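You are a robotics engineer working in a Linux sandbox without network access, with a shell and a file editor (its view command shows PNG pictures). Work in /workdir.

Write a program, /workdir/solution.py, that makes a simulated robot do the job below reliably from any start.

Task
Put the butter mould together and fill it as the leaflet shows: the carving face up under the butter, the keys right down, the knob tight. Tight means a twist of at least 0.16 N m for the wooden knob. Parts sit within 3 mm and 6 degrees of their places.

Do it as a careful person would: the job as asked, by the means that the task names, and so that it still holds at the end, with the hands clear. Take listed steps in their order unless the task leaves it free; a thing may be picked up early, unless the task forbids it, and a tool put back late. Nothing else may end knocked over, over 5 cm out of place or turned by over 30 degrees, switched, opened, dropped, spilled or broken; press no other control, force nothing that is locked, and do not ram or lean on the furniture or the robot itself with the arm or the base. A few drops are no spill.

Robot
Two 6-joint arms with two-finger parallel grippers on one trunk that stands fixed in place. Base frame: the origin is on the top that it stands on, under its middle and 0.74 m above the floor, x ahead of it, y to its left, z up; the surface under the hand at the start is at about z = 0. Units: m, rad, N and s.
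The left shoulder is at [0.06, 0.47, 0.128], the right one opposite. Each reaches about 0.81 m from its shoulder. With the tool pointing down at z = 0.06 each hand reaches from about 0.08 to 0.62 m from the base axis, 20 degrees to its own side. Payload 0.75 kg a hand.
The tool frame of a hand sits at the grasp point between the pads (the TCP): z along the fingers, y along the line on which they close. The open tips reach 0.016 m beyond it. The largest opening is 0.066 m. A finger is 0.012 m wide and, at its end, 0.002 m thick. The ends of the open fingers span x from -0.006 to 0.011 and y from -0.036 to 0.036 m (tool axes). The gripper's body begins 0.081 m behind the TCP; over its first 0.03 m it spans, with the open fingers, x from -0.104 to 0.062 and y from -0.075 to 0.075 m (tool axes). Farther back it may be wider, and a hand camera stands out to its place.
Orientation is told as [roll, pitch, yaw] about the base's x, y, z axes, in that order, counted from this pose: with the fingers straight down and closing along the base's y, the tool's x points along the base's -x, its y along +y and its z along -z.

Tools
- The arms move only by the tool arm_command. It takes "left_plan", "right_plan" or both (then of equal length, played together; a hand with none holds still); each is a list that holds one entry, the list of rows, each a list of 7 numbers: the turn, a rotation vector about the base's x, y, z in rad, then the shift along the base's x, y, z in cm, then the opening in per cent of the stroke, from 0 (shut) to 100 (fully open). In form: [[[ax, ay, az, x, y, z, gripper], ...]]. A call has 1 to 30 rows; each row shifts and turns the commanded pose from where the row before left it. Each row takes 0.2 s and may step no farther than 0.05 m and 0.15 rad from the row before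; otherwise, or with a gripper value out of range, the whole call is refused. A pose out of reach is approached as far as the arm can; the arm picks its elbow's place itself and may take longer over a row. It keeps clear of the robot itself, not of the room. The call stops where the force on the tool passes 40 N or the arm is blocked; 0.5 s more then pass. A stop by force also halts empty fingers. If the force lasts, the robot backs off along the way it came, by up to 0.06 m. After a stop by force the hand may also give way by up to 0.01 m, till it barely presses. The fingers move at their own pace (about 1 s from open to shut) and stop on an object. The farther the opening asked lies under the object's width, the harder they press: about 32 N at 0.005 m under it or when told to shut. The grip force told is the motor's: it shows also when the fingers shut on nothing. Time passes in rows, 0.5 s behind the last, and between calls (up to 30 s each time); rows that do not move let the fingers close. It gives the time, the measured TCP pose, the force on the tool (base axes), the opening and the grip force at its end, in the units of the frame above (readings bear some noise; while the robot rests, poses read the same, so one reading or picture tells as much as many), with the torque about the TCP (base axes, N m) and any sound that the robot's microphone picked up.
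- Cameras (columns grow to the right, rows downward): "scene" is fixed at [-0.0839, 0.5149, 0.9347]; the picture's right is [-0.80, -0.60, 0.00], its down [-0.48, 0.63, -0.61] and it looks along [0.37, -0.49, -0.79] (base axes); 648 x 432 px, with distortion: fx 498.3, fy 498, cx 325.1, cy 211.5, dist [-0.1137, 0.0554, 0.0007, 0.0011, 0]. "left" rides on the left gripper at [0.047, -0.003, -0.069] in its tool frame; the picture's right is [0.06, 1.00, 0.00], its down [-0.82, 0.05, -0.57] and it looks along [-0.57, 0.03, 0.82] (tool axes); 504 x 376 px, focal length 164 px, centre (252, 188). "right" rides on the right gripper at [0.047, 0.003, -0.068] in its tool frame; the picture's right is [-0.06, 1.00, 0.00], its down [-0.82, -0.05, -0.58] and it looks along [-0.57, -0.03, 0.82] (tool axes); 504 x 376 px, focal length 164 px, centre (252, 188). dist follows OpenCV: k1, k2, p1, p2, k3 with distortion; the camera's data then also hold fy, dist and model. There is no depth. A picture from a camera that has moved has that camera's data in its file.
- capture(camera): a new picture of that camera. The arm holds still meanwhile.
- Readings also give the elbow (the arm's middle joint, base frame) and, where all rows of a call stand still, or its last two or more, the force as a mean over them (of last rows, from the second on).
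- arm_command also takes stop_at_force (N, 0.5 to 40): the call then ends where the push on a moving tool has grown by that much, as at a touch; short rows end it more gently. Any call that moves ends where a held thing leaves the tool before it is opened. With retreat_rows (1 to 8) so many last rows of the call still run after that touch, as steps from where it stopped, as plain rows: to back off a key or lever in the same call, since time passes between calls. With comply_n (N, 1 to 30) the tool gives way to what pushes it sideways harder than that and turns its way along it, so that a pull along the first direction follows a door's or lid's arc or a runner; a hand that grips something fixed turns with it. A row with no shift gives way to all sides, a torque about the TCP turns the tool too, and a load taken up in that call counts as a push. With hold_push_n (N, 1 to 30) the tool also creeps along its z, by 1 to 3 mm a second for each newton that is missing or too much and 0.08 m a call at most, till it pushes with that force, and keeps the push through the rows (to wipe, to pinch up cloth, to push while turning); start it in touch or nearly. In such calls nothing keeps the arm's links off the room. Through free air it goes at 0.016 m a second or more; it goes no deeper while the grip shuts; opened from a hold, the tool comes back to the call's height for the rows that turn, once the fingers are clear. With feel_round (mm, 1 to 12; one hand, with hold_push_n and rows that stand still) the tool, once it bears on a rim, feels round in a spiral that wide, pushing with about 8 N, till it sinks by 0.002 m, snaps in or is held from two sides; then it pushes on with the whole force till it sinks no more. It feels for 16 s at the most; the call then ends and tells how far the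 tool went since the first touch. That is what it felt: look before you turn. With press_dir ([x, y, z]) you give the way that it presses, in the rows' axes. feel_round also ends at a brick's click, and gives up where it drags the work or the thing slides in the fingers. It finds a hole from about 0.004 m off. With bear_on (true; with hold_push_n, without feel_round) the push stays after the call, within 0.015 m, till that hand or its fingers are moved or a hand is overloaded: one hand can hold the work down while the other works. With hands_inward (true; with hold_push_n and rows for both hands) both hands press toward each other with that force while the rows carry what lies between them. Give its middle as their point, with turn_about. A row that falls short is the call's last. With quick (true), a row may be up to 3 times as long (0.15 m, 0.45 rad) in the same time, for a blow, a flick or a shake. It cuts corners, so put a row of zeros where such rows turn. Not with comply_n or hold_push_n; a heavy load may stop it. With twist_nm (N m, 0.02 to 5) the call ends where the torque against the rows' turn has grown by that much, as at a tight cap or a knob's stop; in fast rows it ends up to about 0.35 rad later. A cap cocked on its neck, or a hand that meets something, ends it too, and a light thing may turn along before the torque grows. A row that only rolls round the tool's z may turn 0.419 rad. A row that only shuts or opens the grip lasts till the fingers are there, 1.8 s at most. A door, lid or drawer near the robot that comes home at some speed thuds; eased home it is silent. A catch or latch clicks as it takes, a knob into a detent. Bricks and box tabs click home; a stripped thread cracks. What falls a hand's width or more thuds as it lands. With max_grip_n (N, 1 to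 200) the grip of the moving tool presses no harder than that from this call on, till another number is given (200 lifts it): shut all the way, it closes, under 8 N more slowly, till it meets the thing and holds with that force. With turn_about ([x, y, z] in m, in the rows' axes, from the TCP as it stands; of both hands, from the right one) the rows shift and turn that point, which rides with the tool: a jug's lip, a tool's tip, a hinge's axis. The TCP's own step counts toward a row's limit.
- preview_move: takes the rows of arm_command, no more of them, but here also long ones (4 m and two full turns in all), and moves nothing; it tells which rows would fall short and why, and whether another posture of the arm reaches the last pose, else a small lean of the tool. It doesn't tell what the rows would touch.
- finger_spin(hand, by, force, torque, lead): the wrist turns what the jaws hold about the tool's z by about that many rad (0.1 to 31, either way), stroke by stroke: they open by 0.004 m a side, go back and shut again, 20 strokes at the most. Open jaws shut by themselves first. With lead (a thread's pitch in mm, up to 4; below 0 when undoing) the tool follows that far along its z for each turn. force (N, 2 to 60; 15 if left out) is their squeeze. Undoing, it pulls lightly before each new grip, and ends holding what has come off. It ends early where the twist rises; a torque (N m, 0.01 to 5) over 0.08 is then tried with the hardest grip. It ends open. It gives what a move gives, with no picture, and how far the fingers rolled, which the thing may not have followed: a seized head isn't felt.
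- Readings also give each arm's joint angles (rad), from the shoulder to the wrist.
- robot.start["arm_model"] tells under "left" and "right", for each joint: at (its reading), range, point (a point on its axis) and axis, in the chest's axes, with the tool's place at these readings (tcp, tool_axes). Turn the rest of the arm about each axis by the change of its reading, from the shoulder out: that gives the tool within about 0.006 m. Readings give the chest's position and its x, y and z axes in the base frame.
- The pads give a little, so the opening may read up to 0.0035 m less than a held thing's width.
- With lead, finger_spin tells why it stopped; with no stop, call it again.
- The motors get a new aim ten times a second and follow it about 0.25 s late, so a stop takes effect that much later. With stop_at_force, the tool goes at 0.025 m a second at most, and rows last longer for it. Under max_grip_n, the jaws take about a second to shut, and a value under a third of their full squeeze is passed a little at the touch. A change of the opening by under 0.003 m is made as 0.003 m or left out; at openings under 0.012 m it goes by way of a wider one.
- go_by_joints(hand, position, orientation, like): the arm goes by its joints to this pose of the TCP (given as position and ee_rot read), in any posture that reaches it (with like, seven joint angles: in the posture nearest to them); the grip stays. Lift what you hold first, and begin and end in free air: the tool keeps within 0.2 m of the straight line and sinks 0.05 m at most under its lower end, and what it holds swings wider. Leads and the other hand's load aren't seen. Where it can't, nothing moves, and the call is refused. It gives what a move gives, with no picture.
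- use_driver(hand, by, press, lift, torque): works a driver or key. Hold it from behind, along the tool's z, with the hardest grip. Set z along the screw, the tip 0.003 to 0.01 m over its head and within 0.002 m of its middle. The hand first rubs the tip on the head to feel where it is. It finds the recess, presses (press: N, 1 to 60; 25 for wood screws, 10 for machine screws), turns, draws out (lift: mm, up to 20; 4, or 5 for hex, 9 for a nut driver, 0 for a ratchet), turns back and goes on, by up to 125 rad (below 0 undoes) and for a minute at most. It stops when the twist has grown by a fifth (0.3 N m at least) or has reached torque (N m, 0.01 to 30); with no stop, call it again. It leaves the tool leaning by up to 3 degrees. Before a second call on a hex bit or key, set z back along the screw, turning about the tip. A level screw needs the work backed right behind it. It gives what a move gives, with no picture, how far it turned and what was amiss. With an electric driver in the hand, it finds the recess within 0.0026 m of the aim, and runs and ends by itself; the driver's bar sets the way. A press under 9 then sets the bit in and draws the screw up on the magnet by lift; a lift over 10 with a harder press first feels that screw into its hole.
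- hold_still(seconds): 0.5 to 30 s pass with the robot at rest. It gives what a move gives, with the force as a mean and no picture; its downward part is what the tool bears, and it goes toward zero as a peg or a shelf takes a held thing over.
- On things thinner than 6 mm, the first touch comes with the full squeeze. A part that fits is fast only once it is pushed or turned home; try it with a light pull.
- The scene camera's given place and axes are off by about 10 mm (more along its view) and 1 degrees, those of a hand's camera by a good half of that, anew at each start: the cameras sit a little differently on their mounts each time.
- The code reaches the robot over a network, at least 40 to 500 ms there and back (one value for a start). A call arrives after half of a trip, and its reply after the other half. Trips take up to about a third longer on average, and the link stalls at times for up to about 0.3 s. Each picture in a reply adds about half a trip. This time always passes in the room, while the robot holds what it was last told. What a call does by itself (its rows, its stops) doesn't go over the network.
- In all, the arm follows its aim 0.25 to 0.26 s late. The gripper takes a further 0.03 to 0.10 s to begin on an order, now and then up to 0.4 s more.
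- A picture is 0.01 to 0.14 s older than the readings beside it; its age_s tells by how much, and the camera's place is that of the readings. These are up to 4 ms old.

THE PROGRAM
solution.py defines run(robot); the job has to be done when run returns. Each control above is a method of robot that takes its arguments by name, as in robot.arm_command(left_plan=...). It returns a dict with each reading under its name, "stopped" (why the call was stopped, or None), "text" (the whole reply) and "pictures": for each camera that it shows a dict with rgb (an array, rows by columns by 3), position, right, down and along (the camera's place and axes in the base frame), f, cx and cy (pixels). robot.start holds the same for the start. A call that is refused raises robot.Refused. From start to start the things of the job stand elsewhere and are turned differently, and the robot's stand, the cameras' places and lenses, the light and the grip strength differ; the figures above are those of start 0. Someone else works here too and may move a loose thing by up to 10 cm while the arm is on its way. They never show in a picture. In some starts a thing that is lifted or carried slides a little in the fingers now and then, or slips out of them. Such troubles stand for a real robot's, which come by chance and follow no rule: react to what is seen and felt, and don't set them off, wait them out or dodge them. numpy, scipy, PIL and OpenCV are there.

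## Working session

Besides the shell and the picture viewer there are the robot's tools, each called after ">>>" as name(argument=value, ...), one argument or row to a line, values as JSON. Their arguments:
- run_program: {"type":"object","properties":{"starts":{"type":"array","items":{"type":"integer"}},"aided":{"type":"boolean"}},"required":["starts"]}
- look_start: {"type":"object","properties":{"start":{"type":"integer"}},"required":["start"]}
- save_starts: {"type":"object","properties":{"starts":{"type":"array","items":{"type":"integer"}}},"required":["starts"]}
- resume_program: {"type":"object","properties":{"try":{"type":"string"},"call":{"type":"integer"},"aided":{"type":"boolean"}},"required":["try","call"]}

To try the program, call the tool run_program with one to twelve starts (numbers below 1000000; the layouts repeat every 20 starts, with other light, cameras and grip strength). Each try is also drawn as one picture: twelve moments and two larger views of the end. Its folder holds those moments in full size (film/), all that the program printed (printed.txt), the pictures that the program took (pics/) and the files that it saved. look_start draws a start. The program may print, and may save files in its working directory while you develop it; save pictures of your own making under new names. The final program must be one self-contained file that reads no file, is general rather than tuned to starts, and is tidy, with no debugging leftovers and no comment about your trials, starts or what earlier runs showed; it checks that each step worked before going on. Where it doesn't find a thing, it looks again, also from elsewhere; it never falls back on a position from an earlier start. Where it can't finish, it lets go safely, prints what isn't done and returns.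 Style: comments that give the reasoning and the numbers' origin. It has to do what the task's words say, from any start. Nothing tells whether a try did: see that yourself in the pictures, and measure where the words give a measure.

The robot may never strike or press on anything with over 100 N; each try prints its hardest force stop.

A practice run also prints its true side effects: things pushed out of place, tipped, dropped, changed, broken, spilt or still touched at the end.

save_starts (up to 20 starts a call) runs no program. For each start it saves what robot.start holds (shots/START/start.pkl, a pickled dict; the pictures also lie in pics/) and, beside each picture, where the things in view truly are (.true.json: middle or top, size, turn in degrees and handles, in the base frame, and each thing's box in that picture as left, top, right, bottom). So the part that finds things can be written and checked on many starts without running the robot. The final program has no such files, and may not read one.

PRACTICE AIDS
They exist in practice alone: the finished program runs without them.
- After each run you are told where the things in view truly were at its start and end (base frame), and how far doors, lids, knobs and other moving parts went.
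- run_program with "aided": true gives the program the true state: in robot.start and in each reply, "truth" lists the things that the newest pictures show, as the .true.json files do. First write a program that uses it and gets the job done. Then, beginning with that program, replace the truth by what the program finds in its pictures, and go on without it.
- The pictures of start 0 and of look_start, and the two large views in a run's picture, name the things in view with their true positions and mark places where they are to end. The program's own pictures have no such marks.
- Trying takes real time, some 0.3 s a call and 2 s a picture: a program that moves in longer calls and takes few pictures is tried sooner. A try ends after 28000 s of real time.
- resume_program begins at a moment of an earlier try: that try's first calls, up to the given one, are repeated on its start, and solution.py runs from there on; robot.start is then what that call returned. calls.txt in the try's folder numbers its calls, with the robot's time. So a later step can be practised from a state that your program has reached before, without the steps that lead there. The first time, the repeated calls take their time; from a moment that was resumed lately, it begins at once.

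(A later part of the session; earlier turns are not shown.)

```bash
cd /workdir && cat dev/g_hand.py dev/g_bench.py
```

```text
# ---------------------------------------------------------------- the arms

class Trouble(Exception):
    """A step has not worked."""


class Hand:
    """An arm with its gripper and camera. Its methods take true poses, not those that the robot tells.

    The told ones are off by several mm and degrees. Offsets of the six joints, of the arm's base and
    of the camera on its mount explain that to about 0.3 mm; they are learnt from every picture.
    """
    CARRY = 0.135  # all that swings over the table stays this high: the mould is 0.116 with its presser
    JOINT_DOUBT = np.diag(np.r_[np.array([2, 1, 1, 3, 2.5, 1.5]) * DEG, np.array([12, 12, 5]) * MM] ** 2)

    def __init__(self, robot, side):
        self.robot, self.side = robot, side
        self.sign = 1 if side == "left" else -1
        self.chain = Chain(robot.start, side)
        self.errors = np.zeros(15)  # joints, base, mount
        self.doubt = block_diag(self.JOINT_DOUBT, spread(7, 0.8))
        self.leftover = np.zeros(6)  # what the newest picture showed beyond the errors
        self.opening = STROKE
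        self.load, self.hold = None, None  # the body in the fingers, and its pose in the tool's frame
        self._read(robot.start)
        self.aim = self.q
        self.lenses = [inv(self.chain.forward(self.q)[0]) @ View(robot.start["pictures"][side]).told]

    # ------------------------------------------------------------ where the hand is

    def _read(self, reply):
        told = pose(reply[self.side + "_position"],
                    Rotation.from_euler("xyz", reply[self.side + "_ee_rot"]).as_matrix() @ DOWN)
        # The joints' own readings are rounded more coarsely than the pose.
        self.q = self._joints(told, np.array(reply[self.side + "_joint angles"])[Chain.USED])
        self.width = reply[self.side + "_grip_width"]
        self.twist = float(told[:3, 2] @ reply[self.side + "_wrist_torque"])  # below zero against a clockwise turn

    def _joints(self, told, near):
        q = self.chain.inverse(told, near)
        return near if q is None else q

    @property
    def lens(self):
        """The camera's told pose in the tool's frame."""
        first = self.lenses[0]
        return nudged(first, np.median([gap(T, first) for T in self.lenses], axis=0))

    @property
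    def mount(self):
        """The camera's true pose in the tool's frame."""
        return nudged(self.lens, self.errors[9:])

    def tool(self, q):
        return shifted(self.chain.forward(q + self.errors[:6])[0], self.errors[6:9])

    @property
    def T(self):
        return nudged(self.tool(self.q), self.leftover)

    def solve(self, T, near=None):
        """The joint readings at which the tool is at T, or None if the arm cannot work there."""
        target = shifted(nudged(T, -self.leftover), -self.errors[6:9])
        if near is None:
            out = target[:3, 3] - 0.2 * target[:3, 2] - self.chain.point[1]
            heading = np.arctan2(out[1], out[0])
            near = np.array([heading * self.chain.axis[0, 2], 0.2, 1.3, 0, 1.5, 0])
            twist = (inv(self.chain.forward(near)[0]) @ target)[:2, 0]
            near[5] = np.arctan2(twist[1], twist[0]) * np.sign(self.chain.axis[5] @ self.chain.tool[:3, 2])
        q = self.chain.inverse(target, near + self.errors[:6])
        if q is None:
            return None
        q = wrap(q - self.errors[:6])
        inside = np.all((q > self.chain.range[:, 0] + 0.03) & (q < self.chain.range[:, 1] - 0.03))
        # With the elbow or the wrist almost straight, small steps need large turns of the joints.
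        return q if inside and q[2] > 0.1 and q[4] > 0.1 else None

    # ------------------------------------------------------------ moving

    def _lead(self, q, way):
        """How far the joints' aims must be ahead for them to get to q, moving that way (-1 to 1).

        Weight makes them sag and friction holds them back, the shoulder the more the farther the arm
        reaches out. The numbers (mrad) come from driving each joint to and fro in eight postures.
        """
        reach = -self.chain.forward(q)[1][2, 1]
        sag = np.array([2, -48 * reach, -4.5, 0.5, -3, 2])
        play = np.array([2, 5 + 27 * reach, 6.5, 3, 5, 2])
        return (sag + play * way) * 1e-3

    def _follow(self, path, rest=3, **options):
        """Leads the joints through path. The rows of rest let the soft arm catch up."""
        rows, last, behind = [], self.chain.forward(self.aim)[0], self.q
        for q in path:
            way = np.clip((q - behind) / 0.004, -1, 1)
            behind = q - 0.004 * way
            self.aim = q + self._lead(q, way)
            T = self.chain.forward(self.aim)[0]
            step = gap(T, last)
            parts = int(max(norm(step[:3]) / 0.048, norm(step[3:]) / 0.145)) + 1
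            rows += [np.r_[step[3:], 100 * step[:3]] / parts] * parts
            last = T
        self._send(rows + [np.zeros(6)] * rest, **options)

    def sync(self):
        """Gives the arm an aim outright, in free air: rows only add to its aim, which it never tells."""
        self.aim = self.q + self._lead(self.q, 0)
        T = self.chain.forward(self.aim)[0]
        turn = Rotation.from_matrix(T[:3, :3] @ DOWN).as_euler("xyz")
        self._read(self.robot.go_by_joints(hand=self.side, position=T[:3, 3].tolist(), orientation=turn.tolist(),
                                           like=np.insert(self.aim, 2, 0).tolist()))

    def _send(self, rows, **options):
        rows = [[*map(float, row), float(100 * self.opening / STROKE)] for row in rows]
        for i in range(0, len(rows), 30):
            reply = self.robot.arm_command(**{self.side + "_plan": [rows[i:i + 30]]}, **options)
            self._read(reply)
            if reply["stopped"]:
                self.aim = self.q
                raise Trouble(f"the {self.side} arm was stopped: {reply['stopped']}")

    def _reach(self, T, near=None):
        q = self.solve(T, near)
        if q is None:
            raise Trouble(f"the {self.side} arm cannot reach {T[:3, 3].round(2)}")
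        return q

    def raised(self, q, height):
        """q with the shoulder lifted till fingers and load are at least that high, which never leaves the reach."""
        q, points = q.copy(), apply(self.hold, self.load.shape.probes) if self.load else TIP[None]
        for _ in range(3):
            q[1] += max(height - apply(self.tool(q), points)[:, 2].min(), 0) / self.chain.forward(q)[1][2, 1]
        return q

    def travel(self, T):
        """Rises, swings over joint by joint and sinks to T; the way up from both ends must be clear."""
        goal = self._reach(T)
        stops = [self.q, self.raised(self.q, self.CARRY), self.raised(goal, self.CARRY), goal]
        path = []
        for leg, (a, b) in enumerate(zip(stops, stops[1:])):
            count = int(max(norm(gap(self.tool(a), self.tool(b))[:3]) / 0.025, np.abs(b - a).max() / 0.11)) + 2
            for share in (1 - np.cos(np.pi * np.arange(1, count + 1) / count)) / 2:
                if norm(b - a) > 1e-3:
                    path.append(self.raised(a + share * (b - a), self.CARRY if leg == 1 else 0))
        self._follow(path)

    def move(self, *poses, pace=0.008, rest=2, **options):
        """Goes straight from pose to pose, by about pace in each row; it ends within about 1 mm."""
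        path, here = [self.q], self.T
        for T in poses:
            step = gap(T, here)
            count = int(max(norm(step[:3]) / pace, norm(step[3:]) * 0.1 / pace)) + 1
            for i in range(count):
                path.append(self._reach(nudged(here, step * (i + 1) / count), path[-1]))
            here = T
        self._follow(path[1:], rest, **options)

    def bring(self, *poses, **options):
        """Moves the load through these poses of its own."""
        self.move(*[T @ inv(self.hold) for T in poses], **options)

    def grip(self, opening, **options):
        self.opening = min(opening, STROKE)
        self._send([np.zeros(6)] * 2, **options)

    # ------------------------------------------------------------ seeing

    def fingers(self, T, width, shapes=FINGERS):
        return [Body(shape, T @ pose(Y * s * width / 2)) for s, shape in zip((-1, 1), shapes)]

    def capture(self):
        view = View(self.robot.capture(camera=self.side)["pictures"][self.side])
        self.lenses.append(inv(self.chain.forward(self.q)[0]) @ view.told)
        # The arm creeps on after a move, so the picture's own pose is the newer reading.
        view.q = self.q = self._joints(view.told @ inv(self.lens), self.q)
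        view.width = self.width
        return view

    def mask(self, view, load=False):
        """Marks where the fingers, and with load also what they hold, hide the room."""
        tool = view.T @ inv(self.mount)
        near = self.fingers(tool, view.width) + ([Body(self.load.shape, tool @ self.hold)] if load else [])
        view.blind = view.covered(near)
        view.blind[318:] = True  # the fingers' carriage

    def find_mount(self, views):
        """Finds how the camera sits, from where it sees the open fingers."""
        # The room changes from picture to picture, so the brightest of each pixel leaves only them dark.
        grey = np.sort([v.rgb.mean(2) for v in views], axis=0)[-2].clip(0, 110)
        view = copy.copy(views[0])
        view.load(np.dstack([grey] * 3))
        view.T, doubt = self.lens, self.doubt[9:, 9:]
        tips = self.fingers(np.eye(4), view.width, FINGERTIPS)
        doubt = best_fit(view, doubt, [view], tips, 24, guesses=scatter(view.T, doubt, 7))[1]
        self.errors[9:], self.doubt[9:, 9:] = gap(view.T, self.lens), doubt + spread(0.4, 0.15)

    def expect(self, view):
        """Puts the view where the errors say it is. Returns how it depends on them, and its covariance."""
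        tool, J = self.chain.forward(view.q + self.errors[:6])
        view.T = shifted(tool, self.errors[6:9]) @ self.mount
        J[:3] += np.cross(J[3:].T, tool[:3, :3] @ self.mount[:3, 3]).T
        H = np.c_[J, np.eye(6, 3), np.kron(np.eye(2), tool[:3, :3])]
        return H, H @ self.doubt @ H.T + spread(0.5, 0.15)

    def learn(self, view, doubt):
        """Corrects the errors by the view's fitted pose, which has this covariance (a Kalman step)."""
        seen = view.T
        H, expected = self.expect(view)
        gain = self.doubt @ H.T @ np.linalg.inv(expected)
        self.errors = self.errors + gain @ gap(seen, view.T)
        self.doubt = self.doubt - gain @ (expected - doubt) @ gain.T
        # The errors drift with posture and load, so old pictures must slowly lose their say.
        self.doubt[:9, :9] += self.JOINT_DOUBT * 0.015 ** 2
        view.T = seen
        self.trust(view)

    def trust(self, view):
        """Takes the view's fitted pose as the truth for the moves that follow."""
        self.leftover = gap(view.T @ inv(self.mount), self.tool(view.q))


# ---------------------------------------------------------------- where everything is

STANDING = spread([4, 4, 0.01], [0.01, 0.01, 3])  # a thing that stands flat at a known height
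LYING = spread([5, 5, 3], [1.5, 1.5, 5])  # a loose thing, which may also rest on a tray's edge
MATCH = 0.5  # right fits have a support of 0.6 to 0.9, wrong ones under 0.4
TRAY_TOP = 10 * MM
# From these places a hand sees the plinth (the first two) and all of its own tray: how far ahead of
# the plinth and to the hand's own side of it, how high, and the tool's yaw and lean toward the middle.
OUTLOOKS = [(-0.02, 0.09, 0.21, 0, 20), (0, 0.10, 0.19, -90, 10), (0.025, 0.28, 0.19, -90, 0),
            (-0.065, 0.25, 0.20, 0, 0), (0.055, 0.23, 0.19, 0, 5), (0, 0.19, 0.19, 90, 10),
            (0.065, 0.42, 0.19, 0, 0), (0.025, 0.46, 0.19, -90, 0), (-0.065, 0.44, 0.20, 0, 0)]
MIDDLE = np.array([0.33, 0, 0])  # of the space that both arms reach


class Bench:
    """The things on the table, and the hands whose cameras keep track of them."""

    def __init__(self, robot):
        self.left, self.right = self.hands = Hand(robot, "left"), Hand(robot, "right")
        self.bodies = []

    def add(self, shape, T, name):
        self.bodies.append(Body(shape, T, name))
        return self.bodies[-1]

    def register(self, hand, view, unsure=(), guesses=(), only=False):
        """Finds the view's true pose from the things that it shows, and lets the hand learn from it."""
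        known = [b for b in self.bodies if b not in unsure and b is not hand.load]
        expected = hand.expect(view)[1]
        told, sigma = view.T, np.sqrt(np.diag(expected))
        reach = min(3 + 2.5 * view.f * (sigma[3:].max() + sigma[:3].max() / 0.2), 24)
        guesses = [*guesses, *scatter(told, expected, 5 * (reach > 12))]
        if only:
            doubt = fit([view], known, {view: expected}, 4, unsure, {view: guesses[0]})[view]
            view.score = support([view], known, unsure)
        else:
            view.score, doubt = best_fit(view, expected, [view], known, reach, unsure, guesses)
        if view.score < MATCH:
            view.T = told
            return False
        hand.learn(view, doubt)
        return True

    def find(self, shape, views, centre, radius, yaws, levels, doubt=LYING, ignore=None):
        """The best match for a shape that runs into no known thing, with its support."""
        others = [b for b in self.bodies if b is not ignore]
        best = 0.0, None
        for z in levels:
            for T in likely_poses(shape, views, centre, radius, z, yaws, 3, others):
                body = Body(shape, T)
                fit(views, [body], {body: doubt}, 5, others)
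                if all(clearance(body, other) > -4 * MM for other in others):
                    best = max(best, (support(views, [body], others), body.T), key=lambda t: t[0])
            if best[0] > 0.7:
                break
        return best

    def park(self, hand):
        hand.travel(pose([0.26, hand.sign * 0.47, 0.22], DOWN))

    def glance(self, hand, centre, outlook):
        ahead, aside, height, yaw, lean = outlook
        R = rot(X * -hand.sign * lean * DEG) @ rot(Z * hand.sign * yaw * DEG) @ DOWN
        hand.travel(pose([centre[0] + ahead, centre[1] + hand.sign * aside, height], R))
        view = hand.capture()
        hand.mask(view)
        return view

    def spot_plinth(self, hand, view):
        """First fixes, made while the camera may lean 6 degrees more than told; the best comes first.

        Each has its support, the plinth's pose, the view, and the view's pose in the plinth's frame.
        """
        expected = hand.expect(view)[1]
        told, fixes = view.T, []
        for roll, pitch in np.ndindex(3, 3):
            view.T = leaning = nudged(told, np.array([0, 0, 0, roll - 1, pitch - 1, 0]) * 4 * DEG)
            body = Body(PLINTH, likely_poses(PLINTH, [view], MIDDLE, 0.2, 0, np.arange(-15, 16, 3) * DEG, 1)[0])
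            view.T = told
            fit([view], [body], {view: expected, body: STANDING * 10 ** 2}, 12, guess={view: leaning})
            seen_from = inv(body.T) @ view.T
            if all(norm(gap(seen_from, other[3])[:3]) > 3 * MM for other in fixes):
                fixes.append((support([view], [body], few=60), body.T, view, seen_from))
        return sorted(fixes, key=lambda fix: -fix[0])

    def calibrate(self, hand, views, fixes):
        """Lets the hand learn from the fix that suits all these views best: one alone may take a tray's
        edge for the plinth's."""
        before, best = (hand.errors, hand.doubt), (0.0,)
        for _, _, first, seen_from in fixes:
            hand.errors, hand.doubt = before[0], before[1].copy()
            self.register(hand, first, guesses=[self.plinth.T @ seen_from], only=True)
            for view in views:
                self.register(hand, view)
            best = max(best, (support(views, self.bodies), hand.errors, hand.doubt), key=lambda t: t[0])
        score, hand.errors, hand.doubt = best
        return score

    def survey(self):
        """Finds the plinth roughly, then has each hand look over its half of the table."""
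        for hand in self.hands:
            hand.sync()
            self.park(hand)
        for first, outlook in [(hand, outlook) for hand in self.hands for outlook in OUTLOOKS[:3]]:
            if first is self.right and outlook is OUTLOOKS[0]:
                self.park(self.left)
            score, T = self.spot_plinth(first, self.glance(first, MIDDLE, outlook))[0][:2]
            if score > 0.57:
                break
        else:
            raise Trouble("the plinth was not found")
        views = {}
        for hand in sorted(self.hands, key=lambda h: h is not first):
            views[hand] = [self.glance(hand, T[:3, 3], outlook) for outlook in OUTLOOKS]
            self.park(hand)
        self.map_table(views)

    def map_table(self, views):
        fixes = {}
        for hand in self.hands:
            hand.find_mount(views[hand])
            for view in views[hand]:
                hand.mask(view)
            fixes[hand] = [fix for view in views[hand][:3] for fix in self.spot_plinth(hand, view)[:2]]
        first_doubt = {hand: hand.doubt.copy() for hand in self.hands}
        self.plinth = self.add(PLINTH, max(fixes[self.left] + fixes[self.right], key=lambda fix: fix[0])[1], "plinth")
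        for hand in self.hands:
            self.calibrate(hand, views[hand][:5], fixes[hand])
        self.trays = []
        for hand, shape in zip(self.hands, (MOULD_TRAY, BUTTER_TRAY)):
            good = [v for v in views[hand][:5] if self.register(hand, v)]
            score, T = self.find(shape, good, apply(self.plinth.T, hand.sign * 0.3 * Y), 0.1,
                                 yaw_of(self.plinth.T) + np.arange(-10, 11) * DEG, [0], STANDING)
            if score < 0.4:
                raise Trouble(f"the {hand.side} tray was not found")
            self.trays.append(self.add(shape, T, "tray"))
        self.sides = [self.add(SIDE_BOARD, self.trays[0].T @ pose(np.r_[p, 10] * MM), "side board") for p in RAILS]
        self.keys = [self.add(KEY, self.trays[1].T @ pose(np.r_[p, 10] * MM), "key") for p in HOLDERS]
        self.leaflet = Body(LEAFLET, self.plinth.T @ pose(0.2 * X), "leaflet")
        every = views[self.left] + views[self.right]
        for second in (False, True):
            for hand in self.hands:
                hand.doubt = first_doubt[hand].copy() if second else hand.doubt
                for view in views[hand]:
                    self.register(hand, view)
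            good = [v for v in every if v.score >= MATCH]
            fit(good, self.bodies, {**{v: spread(1, 0.3) for v in good}, **{b: STANDING for b in self.bodies[1:]}}, 4)
            if not second:
                self.find_loose(views)
        fit(good, [self.leaflet], {self.leaflet: spread([10, 20, 0.01], [0.01, 0.01, 2])}, 16, self.bodies)

    def find_loose(self, views):
        found = []
        for name, shape, side in (("end board", END_BOARD, 0), ("end board", END_BOARD, 0), ("carved block", BLOCK, 0),
                                  ("butter", BUTTER, 1), ("presser", PRESSER, 1), ("knob", KNOB, 1)):
            good = [v for v in views[self.hands[side]] if v.score >= MATCH]
            score, T = self.find(shape, good, self.trays[side].T[:3, 3], 0.26, yaws_of(shape), (TRAY_TOP, 0))
            found.append(self.add(shape, T, name))
            found[-1].score = score
        *self.ends, self.block, self.butter, self.presser, self.knob = found

    def check_hold(self, hand, view):
        """Finds how the load lies in the fingers. It can pivot between them, and slide along them."""
        load = hand.load
        hand.expect(view)
        tool = view.T @ inv(hand.mount)
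        load.T = held = tool @ hand.hold
        axes, tips = held[:3, :3], apply(tool, TIP) - held[:3, 3]
        others = [b for b in self.bodies if b.home is not None]
        usual, before = load.score, support([view], [load], others)
        load.score = best_fit(load, spread([0.4, 0.7, 0.7], [2, 0.7, 0.7], axes, tips), [view], [load], 6, others)[0]
        if load.score < usual - 0.12:
            load.T = held
            slides = [shifted(held, axes @ [0, y, z] * MM) for y in (-5, 0, 5) for z in (4, 0, -4, -8, -12, -16)]
            load.score = best_fit(load, spread([0.5, 6, 8], [6, 1, 1], axes, tips), [view], [load], 8, others, slides)[0]
        # What the picture does not show would wander if every fit were taken.
        if load.score > before + 0.015:
            hand.hold = inv(tool) @ load.T

    def look(self, hand, focus=None, anchor=None):
        """Takes a picture and updates the hand's pose, its load's, and those of the bodies in focus.

        focus maps these to their covariances. anchor is the body that the next move must fit.
        """
        focus, load = focus or {}, hand.load
        view = hand.capture()
        hand.mask(view)
        if load:
            self.check_hold(hand, view)
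            seen = inv(hand.mount) @ hand.hold
            hand.mask(view, load=True)
        self.register(hand, view, unsure=list(focus))
        others = [b for b in self.bodies if b is not load]
        guess = {b: b.T for b in focus}
        for body in focus:
            body.T = body.T if body.home is None else body.home
        if anchor:
            fit([view], [anchor, *focus], {view: spread(0.7, 0.2), **focus}, 4,
                [b for b in others if b is not anchor and b not in focus], guess)
            hand.trust(view)
        elif focus:
            fit([view], list(focus), focus, 6, [b for b in others if b not in focus])
        for body in focus:
            body.score = support([view], [body], [b for b in others if b is not body])
        if load:
            hand.hold, load.T = hand.mount @ seen, view.T @ seen
        return view


def yaws_of(shape):
    return [0.0] if shape is KNOB else np.arange(-90, 90, 4) * DEG
```

```bash
cd /workdir && cat dev/g_job.py
```

```text
# ---------------------------------------------------------------- the job

class Grasp:
    """How a part is taken, across its x: the width there and the fingertips' height on it (mm).

    view gives a cost for the camera's pose in the part's frame; along lists places along the part's y,
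    turns the turns (degrees) after which the part looks the same.
    """

    def __init__(self, width, height, opening, view, along=(0,), turns=(0, 180), force=200, tip=TIP):
        self.width, self.height, self.opening = width * MM, height * MM, opening * MM
        self.view, self.along, self.turns, self.force, self.tip = view, along, turns, force, tip

    def pose(self, flip, tilt, along=0):
        R = rot(X * tilt) @ rot(Z * flip * np.pi / 2) @ DOWN
        return pose(Y * along * MM + Z * self.height - R @ self.tip, R)


def from_aside(camera):
    """From 55 mm to one side, the camera sees past a part to its foot."""
    return max(55 - abs(camera[1, 3]) / MM, 0) / 10


def with_an_end(camera):
    """Only an end shows where a side board is along its length; the picture spans 49 degrees up and down."""
    ends = apply(inv(camera), np.array([[0, -90, 62], [0, 90, 62]]) * MM)
    return max(np.arctan2(-ends[:, 1], ends[:, 2]).max() / DEG - 43, 0)


GRASPS = {END_BOARD: Grasp(56, 56, 66, from_aside), BLOCK: Grasp(54.6, 4, 66, lambda camera: 0),
          SIDE_BOARD: Grasp(12, 45, 30, with_an_end, along=(-30, -20, -10, 10, 20, 30)),
          KEY: Grasp(19, 59, 36, from_aside, turns=[0]), BUTTER: Grasp(52, 26, 66, from_aside, force=4.5),
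          PRESSER: Grasp(22, 20, 40, from_aside), 
          KNOB: Grasp(36, 22, 52, lambda camera: 0, turns=range(0, 360, 30), tip=TIP * Z)}
PITCH = 1.25  # mm, of the stud's thread: the knob sinks 1.05 mm in a stroke of 5.3 rad
WRIST = 2.6  # a stroke goes from this reading of the last joint to its opposite; the stops are at 3.05
SEATED = spread([0.5, 0.5, 0.2], [1, 0.7, 1])  # about its place, for a part of the mould


PLAY = {KNOB: spread([1, 1, 2], [0.3, 0.3, 0.01]), PRESSER: spread([1.5, 1.5, 0.5], [0.5, 0.5, 2]),
        BUTTER: spread([1.5, 1.5, 0.5], [0.5, 0.5, 2])}


def back(T, distance):
    """The tool's pose T, drawn back along the fingers."""
    return T @ pose(-distance * Z)


class Job(Bench):
    STANDOFF = 0.06

    def place(self, x, y, z, yaw=0.0):
        """A pose on the plinth: mm from the middle of its top."""
        return self.plinth.T @ pose(np.array([x, y, z + 22]) * MM, yaw=yaw)

    # ------------------------------------------------------------ choosing a grasp

    def strain(self, hand, poses, opening, body):
        """A cost for going through these poses of the tool: infinite if one is out of reach or not clear."""
        cost, q = 0.0, None
        for T in poses:
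            q = hand.solve(T, q)
            if q is None or min(q[2], q[4]) < 0.25:
                return np.inf
            cost = max(cost, 20 * (0.75 - q[2]) + 0.0, 10 * (np.abs(q[[3, 5]]) - hand.chain.range[[3, 5], 1] + 0.3).max())
        gripper = [b for T in poses for b in (*hand.fingers(T, opening), Body(PALM, T))]
        room = min(clearance(a, b) for a in gripper for b in (*self.bodies, self.leaflet, TRUNK) if b is not body)
        return cost + max(8 - room / MM, 0) / 3 if room > 0 else np.inf

    def plan(self, hand, body, routes, tilts=range(-45, 46, 5)):
        """The best (cost, turn of the part's own axes, grasp, route) for taking it along one of the routes."""
        grasp, best = GRASPS[body.shape], (np.inf, None, None, None)
        options = [(grasp.pose(flip, tilt * DEG, along), (tilt / 30) ** 2 + abs(along) / 30)
                   for flip in (-1, 1) for tilt in tilts for along in grasp.along]
        options = [(G, cost + grasp.view(G @ hand.mount)) for G, cost in options]
        for G, cost in sorted(options, key=lambda option: option[1]):
            if cost >= best[0]:
                break
            there, route = min(((self.strain(hand, [*(Q @ G for Q in route), back(route[-1] @ G, 0.03)],
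                                            grasp.width + 8 * MM, body), route)
                                for route in routes), key=lambda t: t[0])
            for turn in np.array(grasp.turns) * DEG:
                if cost + there < best[0]:
                    T = body.T @ pose(yaw=turn) @ G
                    here = self.strain(hand, [T, back(T, self.STANDOFF), shifted(T, 0.04 * Z)], grasp.opening, body)
                    best = min(best, (cost + there + here, turn, G, route), key=lambda t: t[0])
        return best

    # ------------------------------------------------------------ taking and leaving

    def pick(self, hand, body, routes, **options):
        grasp = GRASPS[body.shape]
        cost, turn, G, route = self.plan(hand, body, routes, **options)
        if cost == np.inf:
            raise Trouble(f"no way to take the {body.name}")
        body.T = body.T @ pose(yaw=turn)
        hand.opening = grasp.opening
        hand.sync()
        hand.travel(back(body.T @ G, self.STANDOFF))
        self.look(hand, {body: spread([2, 2, 0.7], [0.5, 0.5, 2])})
        hand.move(back(body.T @ G, 0.025))
        self.look(hand, {body: spread([1, 1, 0.5], [0.3, 0.3, 1])})
        hand.move(body.T @ G, pace=0.005)
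        hand.grip(0, max_grip_n=grasp.force)
        hand.load, hand.hold = body, inv(hand.T) @ body.T
        hand.hold[1, 3] = 0
        body.score = 0.75
        hand.move(shifted(hand.T, 0.035 * Z), pace=0.006)
        self.look(hand)
        return route

    def release(self, hand, home, play=10 * MM):
        body = hand.load
        body.T = body.home = home
        hand.grip(hand.width + play)
        hand.load = None
        hand.move(back(hand.T, 0.035))
        self.inspect(hand)

    def watch(self, hand):
        """A look at the mould and what has been put into it."""
        return self.look(hand, {b: PLAY.get(b.shape, SEATED) for b in self.bodies if b.home is not None}, self.plinth)

    def inspect(self, hand):
        """Looks at the mould from above, with its length across the picture."""
        for lean in range(0, 50, 5):
            R = rot(X * -hand.sign * lean * DEG) @ DOWN
            T = pose(self.place(-5, 0, 80)[:3, 3] - 0.06 * R[:, 2], R)
            q = hand.solve(T)
            if q is not None and q[2] > 0.7:
                break
        hand.opening = STROKE
        hand.travel(T)
        self.watch(hand)

    def enter(self, hand, mouth, way, point=np.zeros(3), shift=np.zeros(3)):
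        """Pecks at an opening till the load's point has gone in, and returns the aim's correction.

        mouth() gives the load's pose at the opening, which it enters along way. The openings leave
        0.5 to 1 mm to each side, and the arm scatters by 0.5 mm, however finely it is told to move.
        So it tries, and shifts its aim by the miss; being soft, it presses on a rim with 5 N or so.
        """
        for depth in np.linspace(4.5, 7, 16) * MM:
            T = mouth()
            hand.bring(shifted(T, shift + depth * way), pace=0.0025)
            miss = apply(T, point) - apply(hand.T @ hand.hold, point)
            self.watch(hand)
            if (apply(hand.load.T, point) - apply(mouth(), point)) @ way > 1.8 * MM:
                return shift
            shift = shift + 0.5 * (miss - way * (miss @ way))
            hand.bring(shifted(mouth(), shift - 6 * MM * way), rest=1)
        raise Trouble(f"the {hand.load.name} does not go in")

    def hover(self, hand, where):
        """Comes down to the load's pose where(), checking on the way."""
        hand.travel(shifted(where(), 0.022 * Z) @ inv(hand.hold))
        self.watch(hand)
        hand.bring(where(), pace=0.005)
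        self.watch(hand)

    # ------------------------------------------------------------ the leaflet's steps

    def set_end_board(self, side):
        hand, goal = self.left, self.place(0, side * SLOT_Y, -8)
        routes = [[shifted(goal, 0.025 * Z), goal]]
        body = min((b for b in self.ends if b.home is None), key=lambda b: self.plan(hand, b, routes)[0])
        self.pick(hand, body, routes)
        self.hover(hand, lambda: shifted(goal, 0.015 * Z))
        shift = self.enter(hand, lambda: shifted(goal, 8 * MM * Z), -Z)
        hand.bring(shifted(goal, shift - MM * Z), pace=0.0025)
        self.watch(hand)
        self.release(hand, goal)

    def lay_block(self):
        """Tilted, the block passes between the end boards with 2 mm to spare at each end."""
        hand, goal = self.left, self.place(0, 0, 0)

        def tilted(angle, height):
            low = 49.4 * abs(np.sin(angle * DEG))
            return goal @ pose(Z * (height + low + 6) * MM, rot(X * angle * DEG)) @ pose(-6 * MM * Z)

        routes = [[tilted(a, 68), tilted(a, 30), tilted(a, 4), tilted(a / 2, 3), goal] for a in (-22, 22)]
        route = self.pick(hand, self.block, routes)
        self.hover(hand, lambda: route[0])
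        for T in (*route[1:4], shifted(goal, -MM * Z)):
            hand.bring(T, pace=0.005)
            self.watch(hand)
        self.release(hand, goal)

    def slide_side_board(self, side):
        """Led in askew, the board takes one tenon first; that end board then yields as it seeks the other."""
        hand, goal = self.left, self.place(side * 34, 0, 0)
        way = -side * goal[:3, 0]
        routes = [[self.place(side * 82, 0, 30), self.place(side * 82, 0, 0), goal]]
        body = min((b for b in self.sides if b.home is None), key=lambda b: self.plan(hand, b, routes)[0])
        self.pick(hand, body, routes)
        second, first = sorted(self.ends, key=lambda b: b.T[1, 3])

        def tenon(end):
            """Where the tenon ends: x and y on the plinth, in mm."""
            tips = apply(inv(self.plinth.T) @ end.T, np.array([[-64, 0, 40], [64, 0, 40]]) * MM)
            return max(tips, key=lambda p: side * p[0])[:2] / MM

        def facing(end, askew, out=0, height=0.2):
            """The board's pose with its mortise at this tenon's end, the other mortise askew mm farther out."""
            x, y = tenon(end)
            mortise = np.sign(y) * SLOT_Y
            yaw = side * askew / (2 * mortise)
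            return self.place(x + side * out, y, height, yaw) @ pose(np.array([side * 6, -mortise, 0]) * MM)

        self.hover(hand, lambda: facing(first, 8, 7, 8))
        # Pressed onto the plinth, the board turns level in the fingers, and its height is known.
        hand.bring(facing(first, 8, 7, -4), pace=0.004)
        view = self.watch(hand)
        hand.mask(view)
        body.T = pose(body.T[:3, 3] * [1, 1, 0] + goal[2, 3] * Z, yaw=yaw_of(body.T))
        fit([view], [body], {body: STANDING}, 3)
        hand.hold = inv(hand.T) @ body.T
        hand.bring(facing(first, 8, 9, 3), facing(first, 8, 7), pace=0.003)
        shift = np.zeros(3)
        for end, askew in ((first, 8), (second, -7)):
            point = np.array([0, np.sign(tenon(end)[1]) * SLOT_Y, 0]) * MM
            shift = self.enter(hand, lambda: facing(end, askew), way, point, shift)
        for x in (52, 43, 35, 33, 33, 33):
            T = self.place(side * x, (tenon(first)[1] + tenon(second)[1]) / 4, 0.2)
            hand.bring(shifted(T, shift), pace=0.003)
            shift = shift + 0.5 * (T - hand.T @ hand.hold)[:3, 3]
            self.watch(hand)
            if (goal - body.T)[:3, 3] @ way < 0.7 * MM:
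                break
        self.release(hand, goal)

    def drive_key(self, side, end):
        hand = self.right
        turn = 0 if side > 0 else np.pi
        goal = self.place(side * 49.5, end * SLOT_Y, 8, turn)
        board = max(self.ends, key=lambda b: end * b.T[1, 3])
        routes = [[goal @ pose([5 * MM, 0, 0.045]), goal]]
        body = min((b for b in self.keys if b.home is None), key=lambda b: self.plan(hand, b, routes)[0])
        self.pick(hand, body, routes)

        def mouth():
            slots = apply(inv(self.plinth.T) @ board.T, np.array([[-50.5, 0, 50], [50.5, 0, 50]]) * MM)
            return self.place(*max(slots, key=lambda p: side * p[0]) / MM - [0, 0, 22], turn)

        self.hover(hand, lambda: mouth() @ pose([4 * MM, 0, 0.009]))
        shift = self.enter(hand, mouth, -Z)
        for depth in (18, 30, 38):
            hand.bring(shifted(mouth(), shift - depth * MM * Z), pace=0.004)
            self.watch(hand)
        self.release(hand, goal)

    def drop_butter(self):
        hand, goal = self.right, self.place(0, 0, 12)
        low = self.place(0, 0, 41)
        self.pick(hand, self.butter, [[self.place(0, 0, 75), low]])
        self.hover(hand, lambda: self.place(0, 0, 69))
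        shift = self.enter(hand, lambda: self.place(0, 0, 62), -Z)
        hand.bring(shifted(low, shift), pace=0.004)
        self.watch(hand)
        self.release(hand, goal, 6 * MM)

    def lay_presser(self):
        hand, goal = self.right, self.place(0, 0, 50)
        self.pick(hand, self.presser, [[self.place(0, 0, 75), goal]])
        self.hover(hand, lambda: self.place(0, 0, 69))
        shift = self.enter(hand, lambda: self.place(0, 0, 62), -Z)
        hand.bring(shifted(goal, shift - MM * Z), pace=0.004)
        self.watch(hand)
        self.release(hand, goal)

    def hand_over(self, hand, body):
        """Stands a part on the free table in front of the plinth, where both arms reach it."""
        spots = [self.place(-135, y, -22, yaw * DEG) for y in (-40, 0, 40) for yaw in range(0, 360, 45)]
        spot = self.pick(hand, body, [[shifted(T, 0.04 * Z), T] for T in spots])[-1]
        self.hover(hand, lambda: shifted(spot, 8 * MM * Z))
        hand.bring(shifted(spot, -1.5 * MM * Z), pace=0.003)
        self.watch(hand)
        hand.grip(GRASPS[body.shape].opening)
        hand.load = None
        hand.move(back(hand.T, 0.045))
        self.look(hand, {body: spread([1, 1, 0.5], [0.3, 0.3, 1])})
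        self.park(hand)

    def screw_knob(self):
        """The wrist turns the knob, so the hand must stand upright over the stud."""
        knob, grasp = self.knob, GRASPS[KNOB]
        routes = [[self.place(0, 0, z, yaw * DEG) for z in (110, 90)] for yaw in range(0, 360, 30)]
        hand = max(self.hands, key=lambda h: h.sign * self.plinth.T[1, 3])
        if self.plan(hand, knob, routes, [0])[0] == np.inf:
            self.hand_over(self.right, knob)
        elif hand is self.left:
            self.park(self.right)
        above = self.pick(hand, knob, routes, tilts=[0])[-1]
        G = grasp.pose(1, 0)
        # The knob is round, so it may count as turned any way in the fingers.
        hand.hold = hand.hold @ pose(yaw=-yaw_of(G @ hand.hold))
        first = yaw_of(above) + WRIST - hand._reach(above @ G)[5]

        def on_stud(height, turn=0.0):
            """The knob's pose so many mm above its seat, after this much of a stroke."""
            x, y, _ = apply(self.presser.T, 32 * MM * Z)
            z = self.presser.home[2, 3] + (32 + height - PITCH * turn / (2 * np.pi)) * MM
            return pose([x, y, z], yaw=first - turn)

        self.hover(hand, lambda: on_stud(19))
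        self.enter(hand, lambda: on_stud(12), -Z)
        height, tight = 8.0, False
        for stroke in range(12):
            if height > 1.5:
                # A light grip slips at about 0.15 N m, should the knob get to its seat early.
                hand.grip(0, max_grip_n=12)
                turned = 2 * WRIST
                hand.move(*[on_stud(height - 0.5, t) @ G for t in np.linspace(0, turned, 5)[1:]], pace=0.014)
            else:
                turned, tight = self.tighten(hand, lambda turn: on_stud(height - 0.5, turn) @ G)
            height -= PITCH * turned / (2 * np.pi)
            hand.load, knob.home = None, on_stud(height)
            hand.grip(grasp.opening)
            if tight:
                break
            hand.move(*[on_stud(height, t) @ G for t in np.linspace(turned, 0, 5)[1:]], pace=0.014)
            knob.T = knob.home
            self.watch(hand)
            height = (knob.T - self.presser.home)[2, 3] / MM - 32
            hand.move(on_stud(height) @ G)
        else:
            raise Trouble("the knob does not get tight")
        hand.move(back(hand.T, 0.035))
        self.watch(hand)

    def tighten(self, hand, at):
        """Turns step by step through the tool's poses at(turn). Returns how far, and whether it is tight.

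        On its seat the knob takes 0.7 N m more for each rad. The reading includes 0.04 N m of friction
        in the wrist and has as much noise, so three readings must show 0.26 N m on average.
        """
        hand.grip(0, max_grip_n=30)
        turned, twists = 0.0, [0.0]
        while turned < 2 * WRIST - 0.2:
            turned += 0.2 if twists[-1] < 0.12 else 0.04
            hand.move(at(turned), pace=0.005)
            twists.append(-hand.twist)
            # A weak grip may slip sooner, and a little less is still tight.
            if np.mean(twists[-3:]) > 0.26 or (len(twists) > 15 and np.mean(twists[-15:]) > 0.21):
                return turned, True
        return turned, False

    def steps(self):
        return [("survey", self.survey),
                ("far end board", lambda: self.set_end_board(-1)),
                ("near end board", lambda: self.set_end_board(1)),
                ("carved block", self.lay_block),
                ("front side board", lambda: self.slide_side_board(1)),
                ("back side board", lambda: self.slide_side_board(-1)),
                ("park", lambda: self.park(self.left)),
                *[("key", lambda s=s, e=e: self.drive_key(s, e)) for e in (1, -1) for s in (1, -1)],
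                ("butter", self.drop_butter),
                ("presser", self.lay_presser),
                ("knob", self.screw_knob),
                ("park", lambda: [self.park(h) for h in self.hands])]
```

```bash
cd /workdir && cat dev/x_dev.py dev/lg.py dev/show.py dev/lib.py; ls runs | tail; ls runs/029 runs/029/* | head -60
```

```text
# ---- development shim: logs, checkpoints
import pickle, io, os, time, traceback, json
CFG = json.load(open('/workdir/dev/cfg.json')) if os.path.exists('/workdir/dev/cfg.json') else {}
np.set_printoptions(linewidth=200, suppress=True, precision=2)
LOG = dict(views=[], lines=[], calls=0, truth=None, t=0, label='')
def note(*a):
    LOG['lines'].append(f"[{LOG['calls']} {LOG['t']:.0f}s] " + ' '.join(str(x) for x in a))
class Proxy:
    def __init__(s, robot): s.r = robot; s.start = robot.start; s.Refused = robot.Refused
    def __getattr__(s, name):
        def call(**k):
            try: r = getattr(s.r, name)(**k)
            except s.r.Refused as e: note('REFUSED', name, e); raise
            LOG['calls'] += 1; LOG['t'] = r.get('t', LOG['t']); LOG['reply'] = r
            if r.get('truth') is not None and name == 'capture': _moved(r['truth']); LOG['truth'] = r['truth']
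            if r.get('stopped'): note('STOPPED', name, r['stopped'])
            if r.get('sound') or 'ound' in r.get('text', '').replace('round', ''): note('SOUND', r.get('sound'), [l for l in r['text'].split('\n') if 'ound' in l])
            if name not in ('arm_command', 'capture', 'go_by_joints'): note(name, k, r['text'][:700].replace('\n', ' | '))
            return r
        return call
SEEN = []
def _moved(truth):
    new = [t for t in truth if not any(t['name'] == o['name'] and norm(np.array(t['centre']) - o['centre']) < 0.0025 and abs(wrap(t['yaw'] - o['yaw'], 360)) < 3 and abs(t['tilt'] - o['tilt']) < 3 for o in SEEN)]
    if new and LOG['label'] != 'survey' and SEEN: note('   true', *[f"{t['name'].split()[-2]} {t['centre']} {t['yaw']} {t['tilt']};" for t in new])
    SEEN.extend(new)
def _names(): return {id(v): k for k, v in globals().items() if isinstance(v, (Shape, type)) and k[0] != '_' and (isinstance(v, Shape) or v.__module__ == __name__)}
def dumps(o):
    N = _names(); f = io.BytesIO()
    class P(pickle.Pickler):
        def persistent_id(s, x): return 'ROBOT' if isinstance(x, Proxy) else N.get(id(x))
    P(f).dump(o); return f.getvalue()
def loads(b, robot=None):
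    class U(pickle.Unpickler):
        def persistent_load(s, k): return robot if k == 'ROBOT' else globals()[k]
    return U(io.BytesIO(b)).load()
def rel(job, T):
    A = inv(job.plinth.T) @ T; R = A[:3, :3]
    if R[0, 0] < 0: R = R @ rot(Z * np.pi)
    return f'{A[:3, 3] / MM - [0, 0, 22]} {rotvec(R) / DEG}'
def wrap_method(cls, name, after):
    f = getattr(cls, name)
    def g(s, *a, **k):
        r = f(s, *a, **k); after(s, r, *a, **k); return r
    setattr(cls, name, g)
def keep(job, hand, view, tag=''):
    LOG['views'].append(dict(rgb=view.rgb, T=view.T, told=view.told, q=view.q, f=view.f, blind=np.packbits(view.blind), side=hand.side, width=view.width, call=LOG['calls'], label=LOG['label'] + tag,
        bodies=[(b.shape, b.T, b.name) for b in job.bodies], load=job.bodies.index(hand.load) if hand.load else None, hold=hand.hold, mount=hand.mount, lens=hand.lens, truth=LOG['truth']))
def _look(s, view, hand, focus=None, anchor=None, **k):
    keep(s, hand, view)
    o = f'look#{len(LOG["views"]) - 1} {view.score:.2f} left {hand.leftover * 1000}'
    if hand.load: o += f'\n      load {hand.load.score:.2f} at {rel(s, hand.load.T)} tips {apply(inv(hand.hold), TIP) / MM} {rotvec(hand.hold[:3, :3].T @ GRASPS[hand.load.shape].pose(np.sign(hand.hold[0, 1]) * -1, 0)[:3, :3].T) / DEG}'
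    for b in focus or {}:
        if b.home is None: o += f'\n      {b.name} {b.score:.2f} at {rel(s, b.T)}'
        elif b.shape is END_BOARD or not hand.load: o += f'\n      {b.name[0]} {b.score:.2f} at {gap(b.T, b.home) / np.repeat([MM, DEG], 3)}'
    note(o)
def install():
    wrap_method(Bench, 'look', _look)
    wrap_method(Bench, 'glance', lambda s, v, hand, *a: keep(s, hand, v, ' glance'))
    wrap_method(Job, 'plan', lambda s, r, hand, body, *a, **k: note('plan', hand.side, body.name, f'{r[0]:.2f}', r[1], None if r[2] is None else f'z {r[2][:3, 2]} x {r[2][:3, 0]}'))
    def _mv(s, r, *T, n='', **k):
        p = s.hold[:3, 3] if s.load else TIP
        note(n, s.side[0], 'off', (apply(s.T, p) - apply(T[-1], p)) / MM, gap(s.T, T[-1])[3:] / DEG, f'q2 {s.q[2]:.2f}', 'F', LOG['reply'].get(s.side + '_contact_force'), f'tw {s.twist:.2f} w {s.width / MM:.1f}')
    for n in ('travel', 'move'): wrap_method(Hand, n, lambda s, r, *T, n=n, **k: _mv(s, r, *T, n=n))
    wrap_method(Job, 'enter', lambda s, r, *a, **k: note('entered', r))
    wrap_method(Hand, 'grip', lambda s, r, o, **k: note('grip', o, '->', s.width, LOG['reply'].get(s.side + '_grasp_force')))
def run(robot):
    install(); robot = Proxy(robot); first = 0; checks = {}
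    try:
        if CFG.get('resume'):
            old = pickle.load(open(f"/workdir/runs/{CFG['resume']}/checks.pkl", 'rb')); first = CFG['first']
            job = loads(old[first][1], robot); LOG['calls'] = old[first][0]
            checks = {k: v for k, v in old.items() if k < first}
        else:
            job = Job(robot)
        if robot.start.get('truth'): _moved(robot.start['truth'])
        for i, (name, step) in enumerate(job.steps()):
            if i < first: continue
            checks[i] = (LOG['calls'], dumps(job)); LOG['label'] = name
            if i >= CFG.get('last', 99): break
            note('=====', i, name); t = time.process_time(); step()
            print(i, name, 'from call', checks[i][0], 'to', LOG['calls'], f"t {LOG['t']:.0f} cpu {time.process_time() - t:.0f}")
            if i == 0:
                for b in job.bodies: note(b.name, rel(job, b.T), getattr(b, 'score', ''))
            checks[i + 1] = (LOG['calls'], dumps(job))
    except Exception:
        note(traceback.format_exc()); print(traceback.format_exc()[-600:])
    open('log.txt', 'w').write('\n'.join(LOG['lines']) + '\n'); open('views.pkl', 'wb').write(dumps(LOG['views'])); pickle.dump(checks, open('checks.pkl', 'wb'))
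import sys,glob,re
# lg.py run step[,step] [maxlines] : compact log of steps
f=(glob.glob(f'/workdir/runs/{sys.argv[1]}/log.txt')+glob.glob(f'/workdir/runs/{sys.argv[1]}*/log.txt'))[0];steps=sys.argv[2].split(',');on=False;out=[]
for l in open(f).read().split('\n'):
    m=re.search(r'===== (\d+)',l)
    if m: on=m.group(1) in steps
    if on:
        l=re.sub(r'\[(\d+) \d+s\]',r'\1',l);l=re.sub(r' +',' ',l).replace('[ ','[').replace(' ]',']')
        l=re.sub(r"-?\d+\.\d\d+",lambda m:m.group(0) if m.string[m.end():m.end()+3] in (" at"," le") else f"{float(m.group(0)):.1f}",l) if 'fine' not in sys.argv else l
        if 'left [' in l and 'all' not in sys.argv: l=l[:l.index(' left [')]
        if l.startswith(' ') and out and not l.startswith(' File'): out[-1]+=' |'+l
        else: out.append(l)
a=[x for x in sys.argv[3:] if ':' in x]
if a: i,j=a[0].split(':');out=out[int(i) if i else None:int(j) if j else None]
if 'looks' in sys.argv: out=[l for l in out if ' move ' not in l and ' travel ' not in l]
print('\n'.join(l[:260] for l in out))
exec(open('/workdir/dev/lib.py').read())
# show.py run idx,idx [scale] [crop x0,y0,x1,y1] [raw]
V=load_views(sys.argv[1]);idx=[int(i) for i in sys.argv[2].split(',')];sc=float(sys.argv[3]) if len(sys.argv)>3 else 1.3
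crop=tuple(map(int,sys.argv[4].split(','))) if len(sys.argv)>4 and ',' in sys.argv[4] else None
ims=[];lab=[]
for i in idx:
    v=V[i];finger_blind(v)
    if 'both' in sys.argv: ims.append(overlay(v,[],sc,crop));lab.append('')
    ims.append(overlay(v,[] if 'raw' in sys.argv else v.bodies,sc,crop));lab.append(f"{i} {v.e['label']}")
grid(ims,cols=max(1,min(len(ims),int(1990//ims[0].shape[1]) if 'both' not in sys.argv else 2)),labels=lab)
import pickle,sys,os
for _f in ('g_geom','g_shape','g_models','g_vision','g_hand','g_bench','g_job'):
  if os.path.exists(f'/workdir/dev/{_f}.py'):
    exec(compile(open(f'/workdir/dev/{_f}.py').read(),_f,'exec'))
from PIL import Image,ImageDraw
np.set_printoptions(linewidth=200,suppress=True,precision=2)
def truth_bodies(things):
    out=[]
    M={'mould plinth':PLINTH,'end board':END_BOARD,'side board':SIDE_BOARD,'walnut key':KEY,'carved block':BLOCK,'butter block':BUTTER,'presser plate':PRESSER,'wooden knob':KNOB,'mould board':MOULD_TRAY,'butter board':BUTTER_TRAY}
    for t in things:
        if t['name'] in M:
            c=t['centre'];out.append(Body(M[t['name']],pose([c[0],c[1],t['foot_top_z'][0]],yaw=(t['yaw']+90)*DEG),t['name']))
    return out
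def start_truth(s):
    import json
    return json.load(open(f'/workdir/shots/{s%20}/pics/000_scene.true.json'))['things']
def overlay(view,bodies,scale=2,crop=None,gamma=0.8,sp=2.5,blind=False):
    a=(255*(view.rgb/255.)**gamma).astype(np.uint8)
    if blind: a=np.where(view.blind[...,None],a//2+np.array([60,0,0],np.uint8),a)
    x0,y0,x1,y1=crop or (0,0,*view.size)
    im=Image.fromarray(a).crop((x0,y0,x1,y1)).resize((int((x1-x0)*scale),int((y1-y0)*scale)),Image.BICUBIC);d=ImageDraw.Draw(im)
    for b in bodies:
        e=Edges(view,b,[o for o in bodies if o is not b],sp)
        for (u,v) in (e.uv+0.5-[x0,y0])*scale: d.rectangle([u-0.5,v-0.5,u+0.5,v+0.5],fill=(0,255,255))
    return np.array(im)
def grid(ims,out='/workdir/pics/a.png',cols=2,labels=None):
    H=max(i.shape[0] for i in ims);W=max(i.shape[1] for i in ims)
    im=Image.new('RGB',(W*cols,H*((len(ims)+cols-1)//cols)))
    for i,a in enumerate(ims):
        p=Image.fromarray(a)
        if labels is not None: ImageDraw.Draw(p).text((4,4),str(labels[i]),fill=(255,255,0))
        im.paste(p,((i%cols)*W,(i//cols)*H))
    im.save(out)
def dark_mask(v):
    g=cv2.GaussianBlur(v.rgb,(0,0),1.5).astype(int)
    m=((g.max(2)<75)&(g[...,0]-g[...,2]<12))|(g.max(2)<35)
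    m=cv2.morphologyEx(m.astype(np.uint8),cv2.MORPH_OPEN,np.ones((7,7)))
    n,l=cv2.connectedComponents(m);keep=set(l[:,0])|set(l[:,-1])|set(l[-1]);keep.discard(0)
    return cv2.dilate(np.isin(l,list(keep)).astype(np.uint8),np.ones((7,7)))>0
def load_cams(runs=('007_start1','007_start15','007_start18')):
    out=[]
    for r in runs:
        P=pickle.load(open(f'/workdir/runs/{r}/cams.pkl','rb'));B=truth_bodies(start_truth(P['s']));V=[]
        for e in P['views']:
            v=View(e['pic']);v.T=e['T'];v.blind=dark_mask(v);v.hand=e['hand'];v.sharp=not(P['s']==18 and e['hand']=='left');V.append(v)
        out.append((B,V))
    return out
def ortho(items,o,a,b,ra,rb,px=6,top=6,lift=1.5,tick=10):
    """items: (view, body, all bodies); plane o+u*a+v*b in the body's frame (mm); seen from the side of a x b"""
    o,a,b=(np.array(t,float) for t in(o,a,b));n=np.cross(a,b)
    U,W=np.meshgrid(np.arange(ra[0],ra[1],1/px)+.5/px,np.arange(rb[1],rb[0],-1/px)-.5/px)
    L=(o+U[...,None]*a+W[...,None]*b)*MM;c=[]
    for v,body,B in items:
        cen=apply(body.T,L.mean((0,1)));d=v.T[:3,3]-cen;cs=unit(d)@body.T[:3,:3]@n
        uv,dep=v.project(apply(body.T,L[::20,::20].reshape(-1,3)))
        if cs>0.25 and v.sharp and v.shows(uv,dep).mean()>0.6: c.append((cs**0.8/norm(d),v,body,B))
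    c.sort(key=lambda t:-t[0]);acc=0;wt=1e-9
    for s,v,body,B in c[:top]:
        P=apply(body.T,L);uv,dep=v.project(P);im=cv2.remap(v.rgb.astype(np.float32),uv.astype(np.float32),None,cv2.INTER_CUBIC)
        w=v.shows(uv,dep).astype(np.float32);Ps=apply(body.T,L[::4,::4]+n*lift*MM);hid=np.zeros(Ps.shape[:2],bool)
        for ob in B:
            if ob.shape not in (MOULD_TRAY,BUTTER_TRAY) or body is ob: hid|=ob.hides(v.T[:3,3],Ps.reshape(-1,3)).reshape(hid.shape)
        w=w*(1.001-cv2.resize(hid.astype(np.float32),w.shape[::-1]))*s**4
        acc=acc+im*w[...,None];wt=wt+w
    im=np.clip(acc/wt[...,None],0,255);lo,hi=np.percentile(im,[0.5,99.5]);im=(255*np.clip((im-lo)/(hi-lo),0,1)**0.7).astype(np.uint8)
    p=Image.fromarray(im);d=ImageDraw.Draw(p)
    for u in range(int(np.ceil(ra[0]/tick))*tick,int(ra[1]),tick):
        d.text(((u-ra[0])*px+2,0),str(u),fill=(0,255,255))
        for w in range(int(np.ceil(rb[0]/tick))*tick,int(rb[1]),tick):
            x,y=(u-ra[0])*px,(rb[1]-w)*px;d.line([x-2,y,x+2,y],fill=(0,255,255));d.line([x,y-2,x,y+2],fill=(0,255,255));d.text((0,y-5),str(w),fill=(0,255,255))
    return np.array(p)
class Fake:
    def __init__(s,start): s.start=start
def fake(s): return Fake(pickle.load(open(f'/workdir/shots/{s%20}/start.pkl','rb')))
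def survey_data(run):
    P=pickle.load(open(f'/workdir/runs/{run}/log.pkl','rb'));H={s:Hand(Fake(P['start']),s) for s in('left','right')};V={'left':[],'right':[]}
    for e in P['log']:
        T=e['told'];v=View(dict(rgb=e['rgb'],f=e['f'],cx=252,cy=188,position=T[:3,3],right=T[:3,0],down=T[:3,1],along=T[:3,2]));v.q=e['q'];v.width=0.066;v.hand=H[e['side']];V[e['side']].append(v);H[e['side']].lenses=[e['lens']]
    return P,H,V
_src=open('/workdir/dev/x_dev.py').read()
exec(_src[_src.index('import pickle'):_src.index('def install')])
import glob
def rundir(run):
    run=str(run)
    return run if os.path.isdir(run) else (glob.glob(f'/workdir/runs/{run}')+glob.glob(f'/workdir/runs/{run}*'))[0]
def load_views(run):
    out=[]
    for e in loads(open(rundir(run)+'/views.pkl','rb').read()):
        T=e['told'];v=View(dict(rgb=e['rgb'],f=e['f'],cx=252,cy=188,position=T[:3,3],right=T[:3,0],down=T[:3,1],along=T[:3,2]))
        v.T=e['T'];v.q=e['q'];v.width=e['width'];v.e=e;v.blind=np.unpackbits(e['blind']).reshape(v.blind.shape)>0
        v.bodies=[Body(*b) for b in e['bodies']];out.append(v)
    return out
def load_job(run,i): return loads(pickle.load(open(rundir(run)+'/checks.pkl','rb'))[i][1])
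def finger_blind(v):
    h=Hand.__new__(Hand);h.lenses=[v.e['mount']];h.errors=np.zeros(15);h.mask(v)
def plot(series,w=640,h=260,title='',xy=False):
    im=Image.new('RGB',(w,h),'white');d=ImageDraw.Draw(im);cols=['red','blue','green','orange','purple','black']
    S=[(np.asarray(s[0],float),np.asarray(s[1],float)) if xy else (np.arange(len(s)),np.asarray(s,float)) for s in series]
    x0,x1=min(s[0].min() for s in S),max(s[0].max() for s in S);y0,y1=min(s[1].min() for s in S),max(s[1].max() for s in S)
    f=lambda x,y:(35+(x-x0)/(x1-x0+1e-9)*(w-45),h-15-(y-y0)/(y1-y0+1e-9)*(h-30))
    for y in np.linspace(y0,y1,5): d.line([f(x0,y),f(x1,y)],fill=(220,220,220));d.text((0,f(x0,y)[1]-5),f'{y:.1f}',fill='black')
    for x in np.linspace(x0,x1,5): d.text((f(x,y0)[0]-12,h-12),f'{x:.1f}',fill='black')
    for (x,y),c in zip(S,cols*5):
        P=[f(a,b) for a,b in zip(x,y)];d.line(P,fill=c)
        for p in P: d.rectangle([p[0]-1,p[1]-1,p[0]+1,p[1]+1],fill=c)
    d.text((50,0),title,fill='black');return np.array(im)
029_start11
029_start15
029_start2
029_start3
029_start4
029_start5
029_start6
029_start7
029_start8
029_start9ls: cannot access 'runs/029': No such file or directory
ls: cannot access 'runs/029/*': No such file or directory
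```

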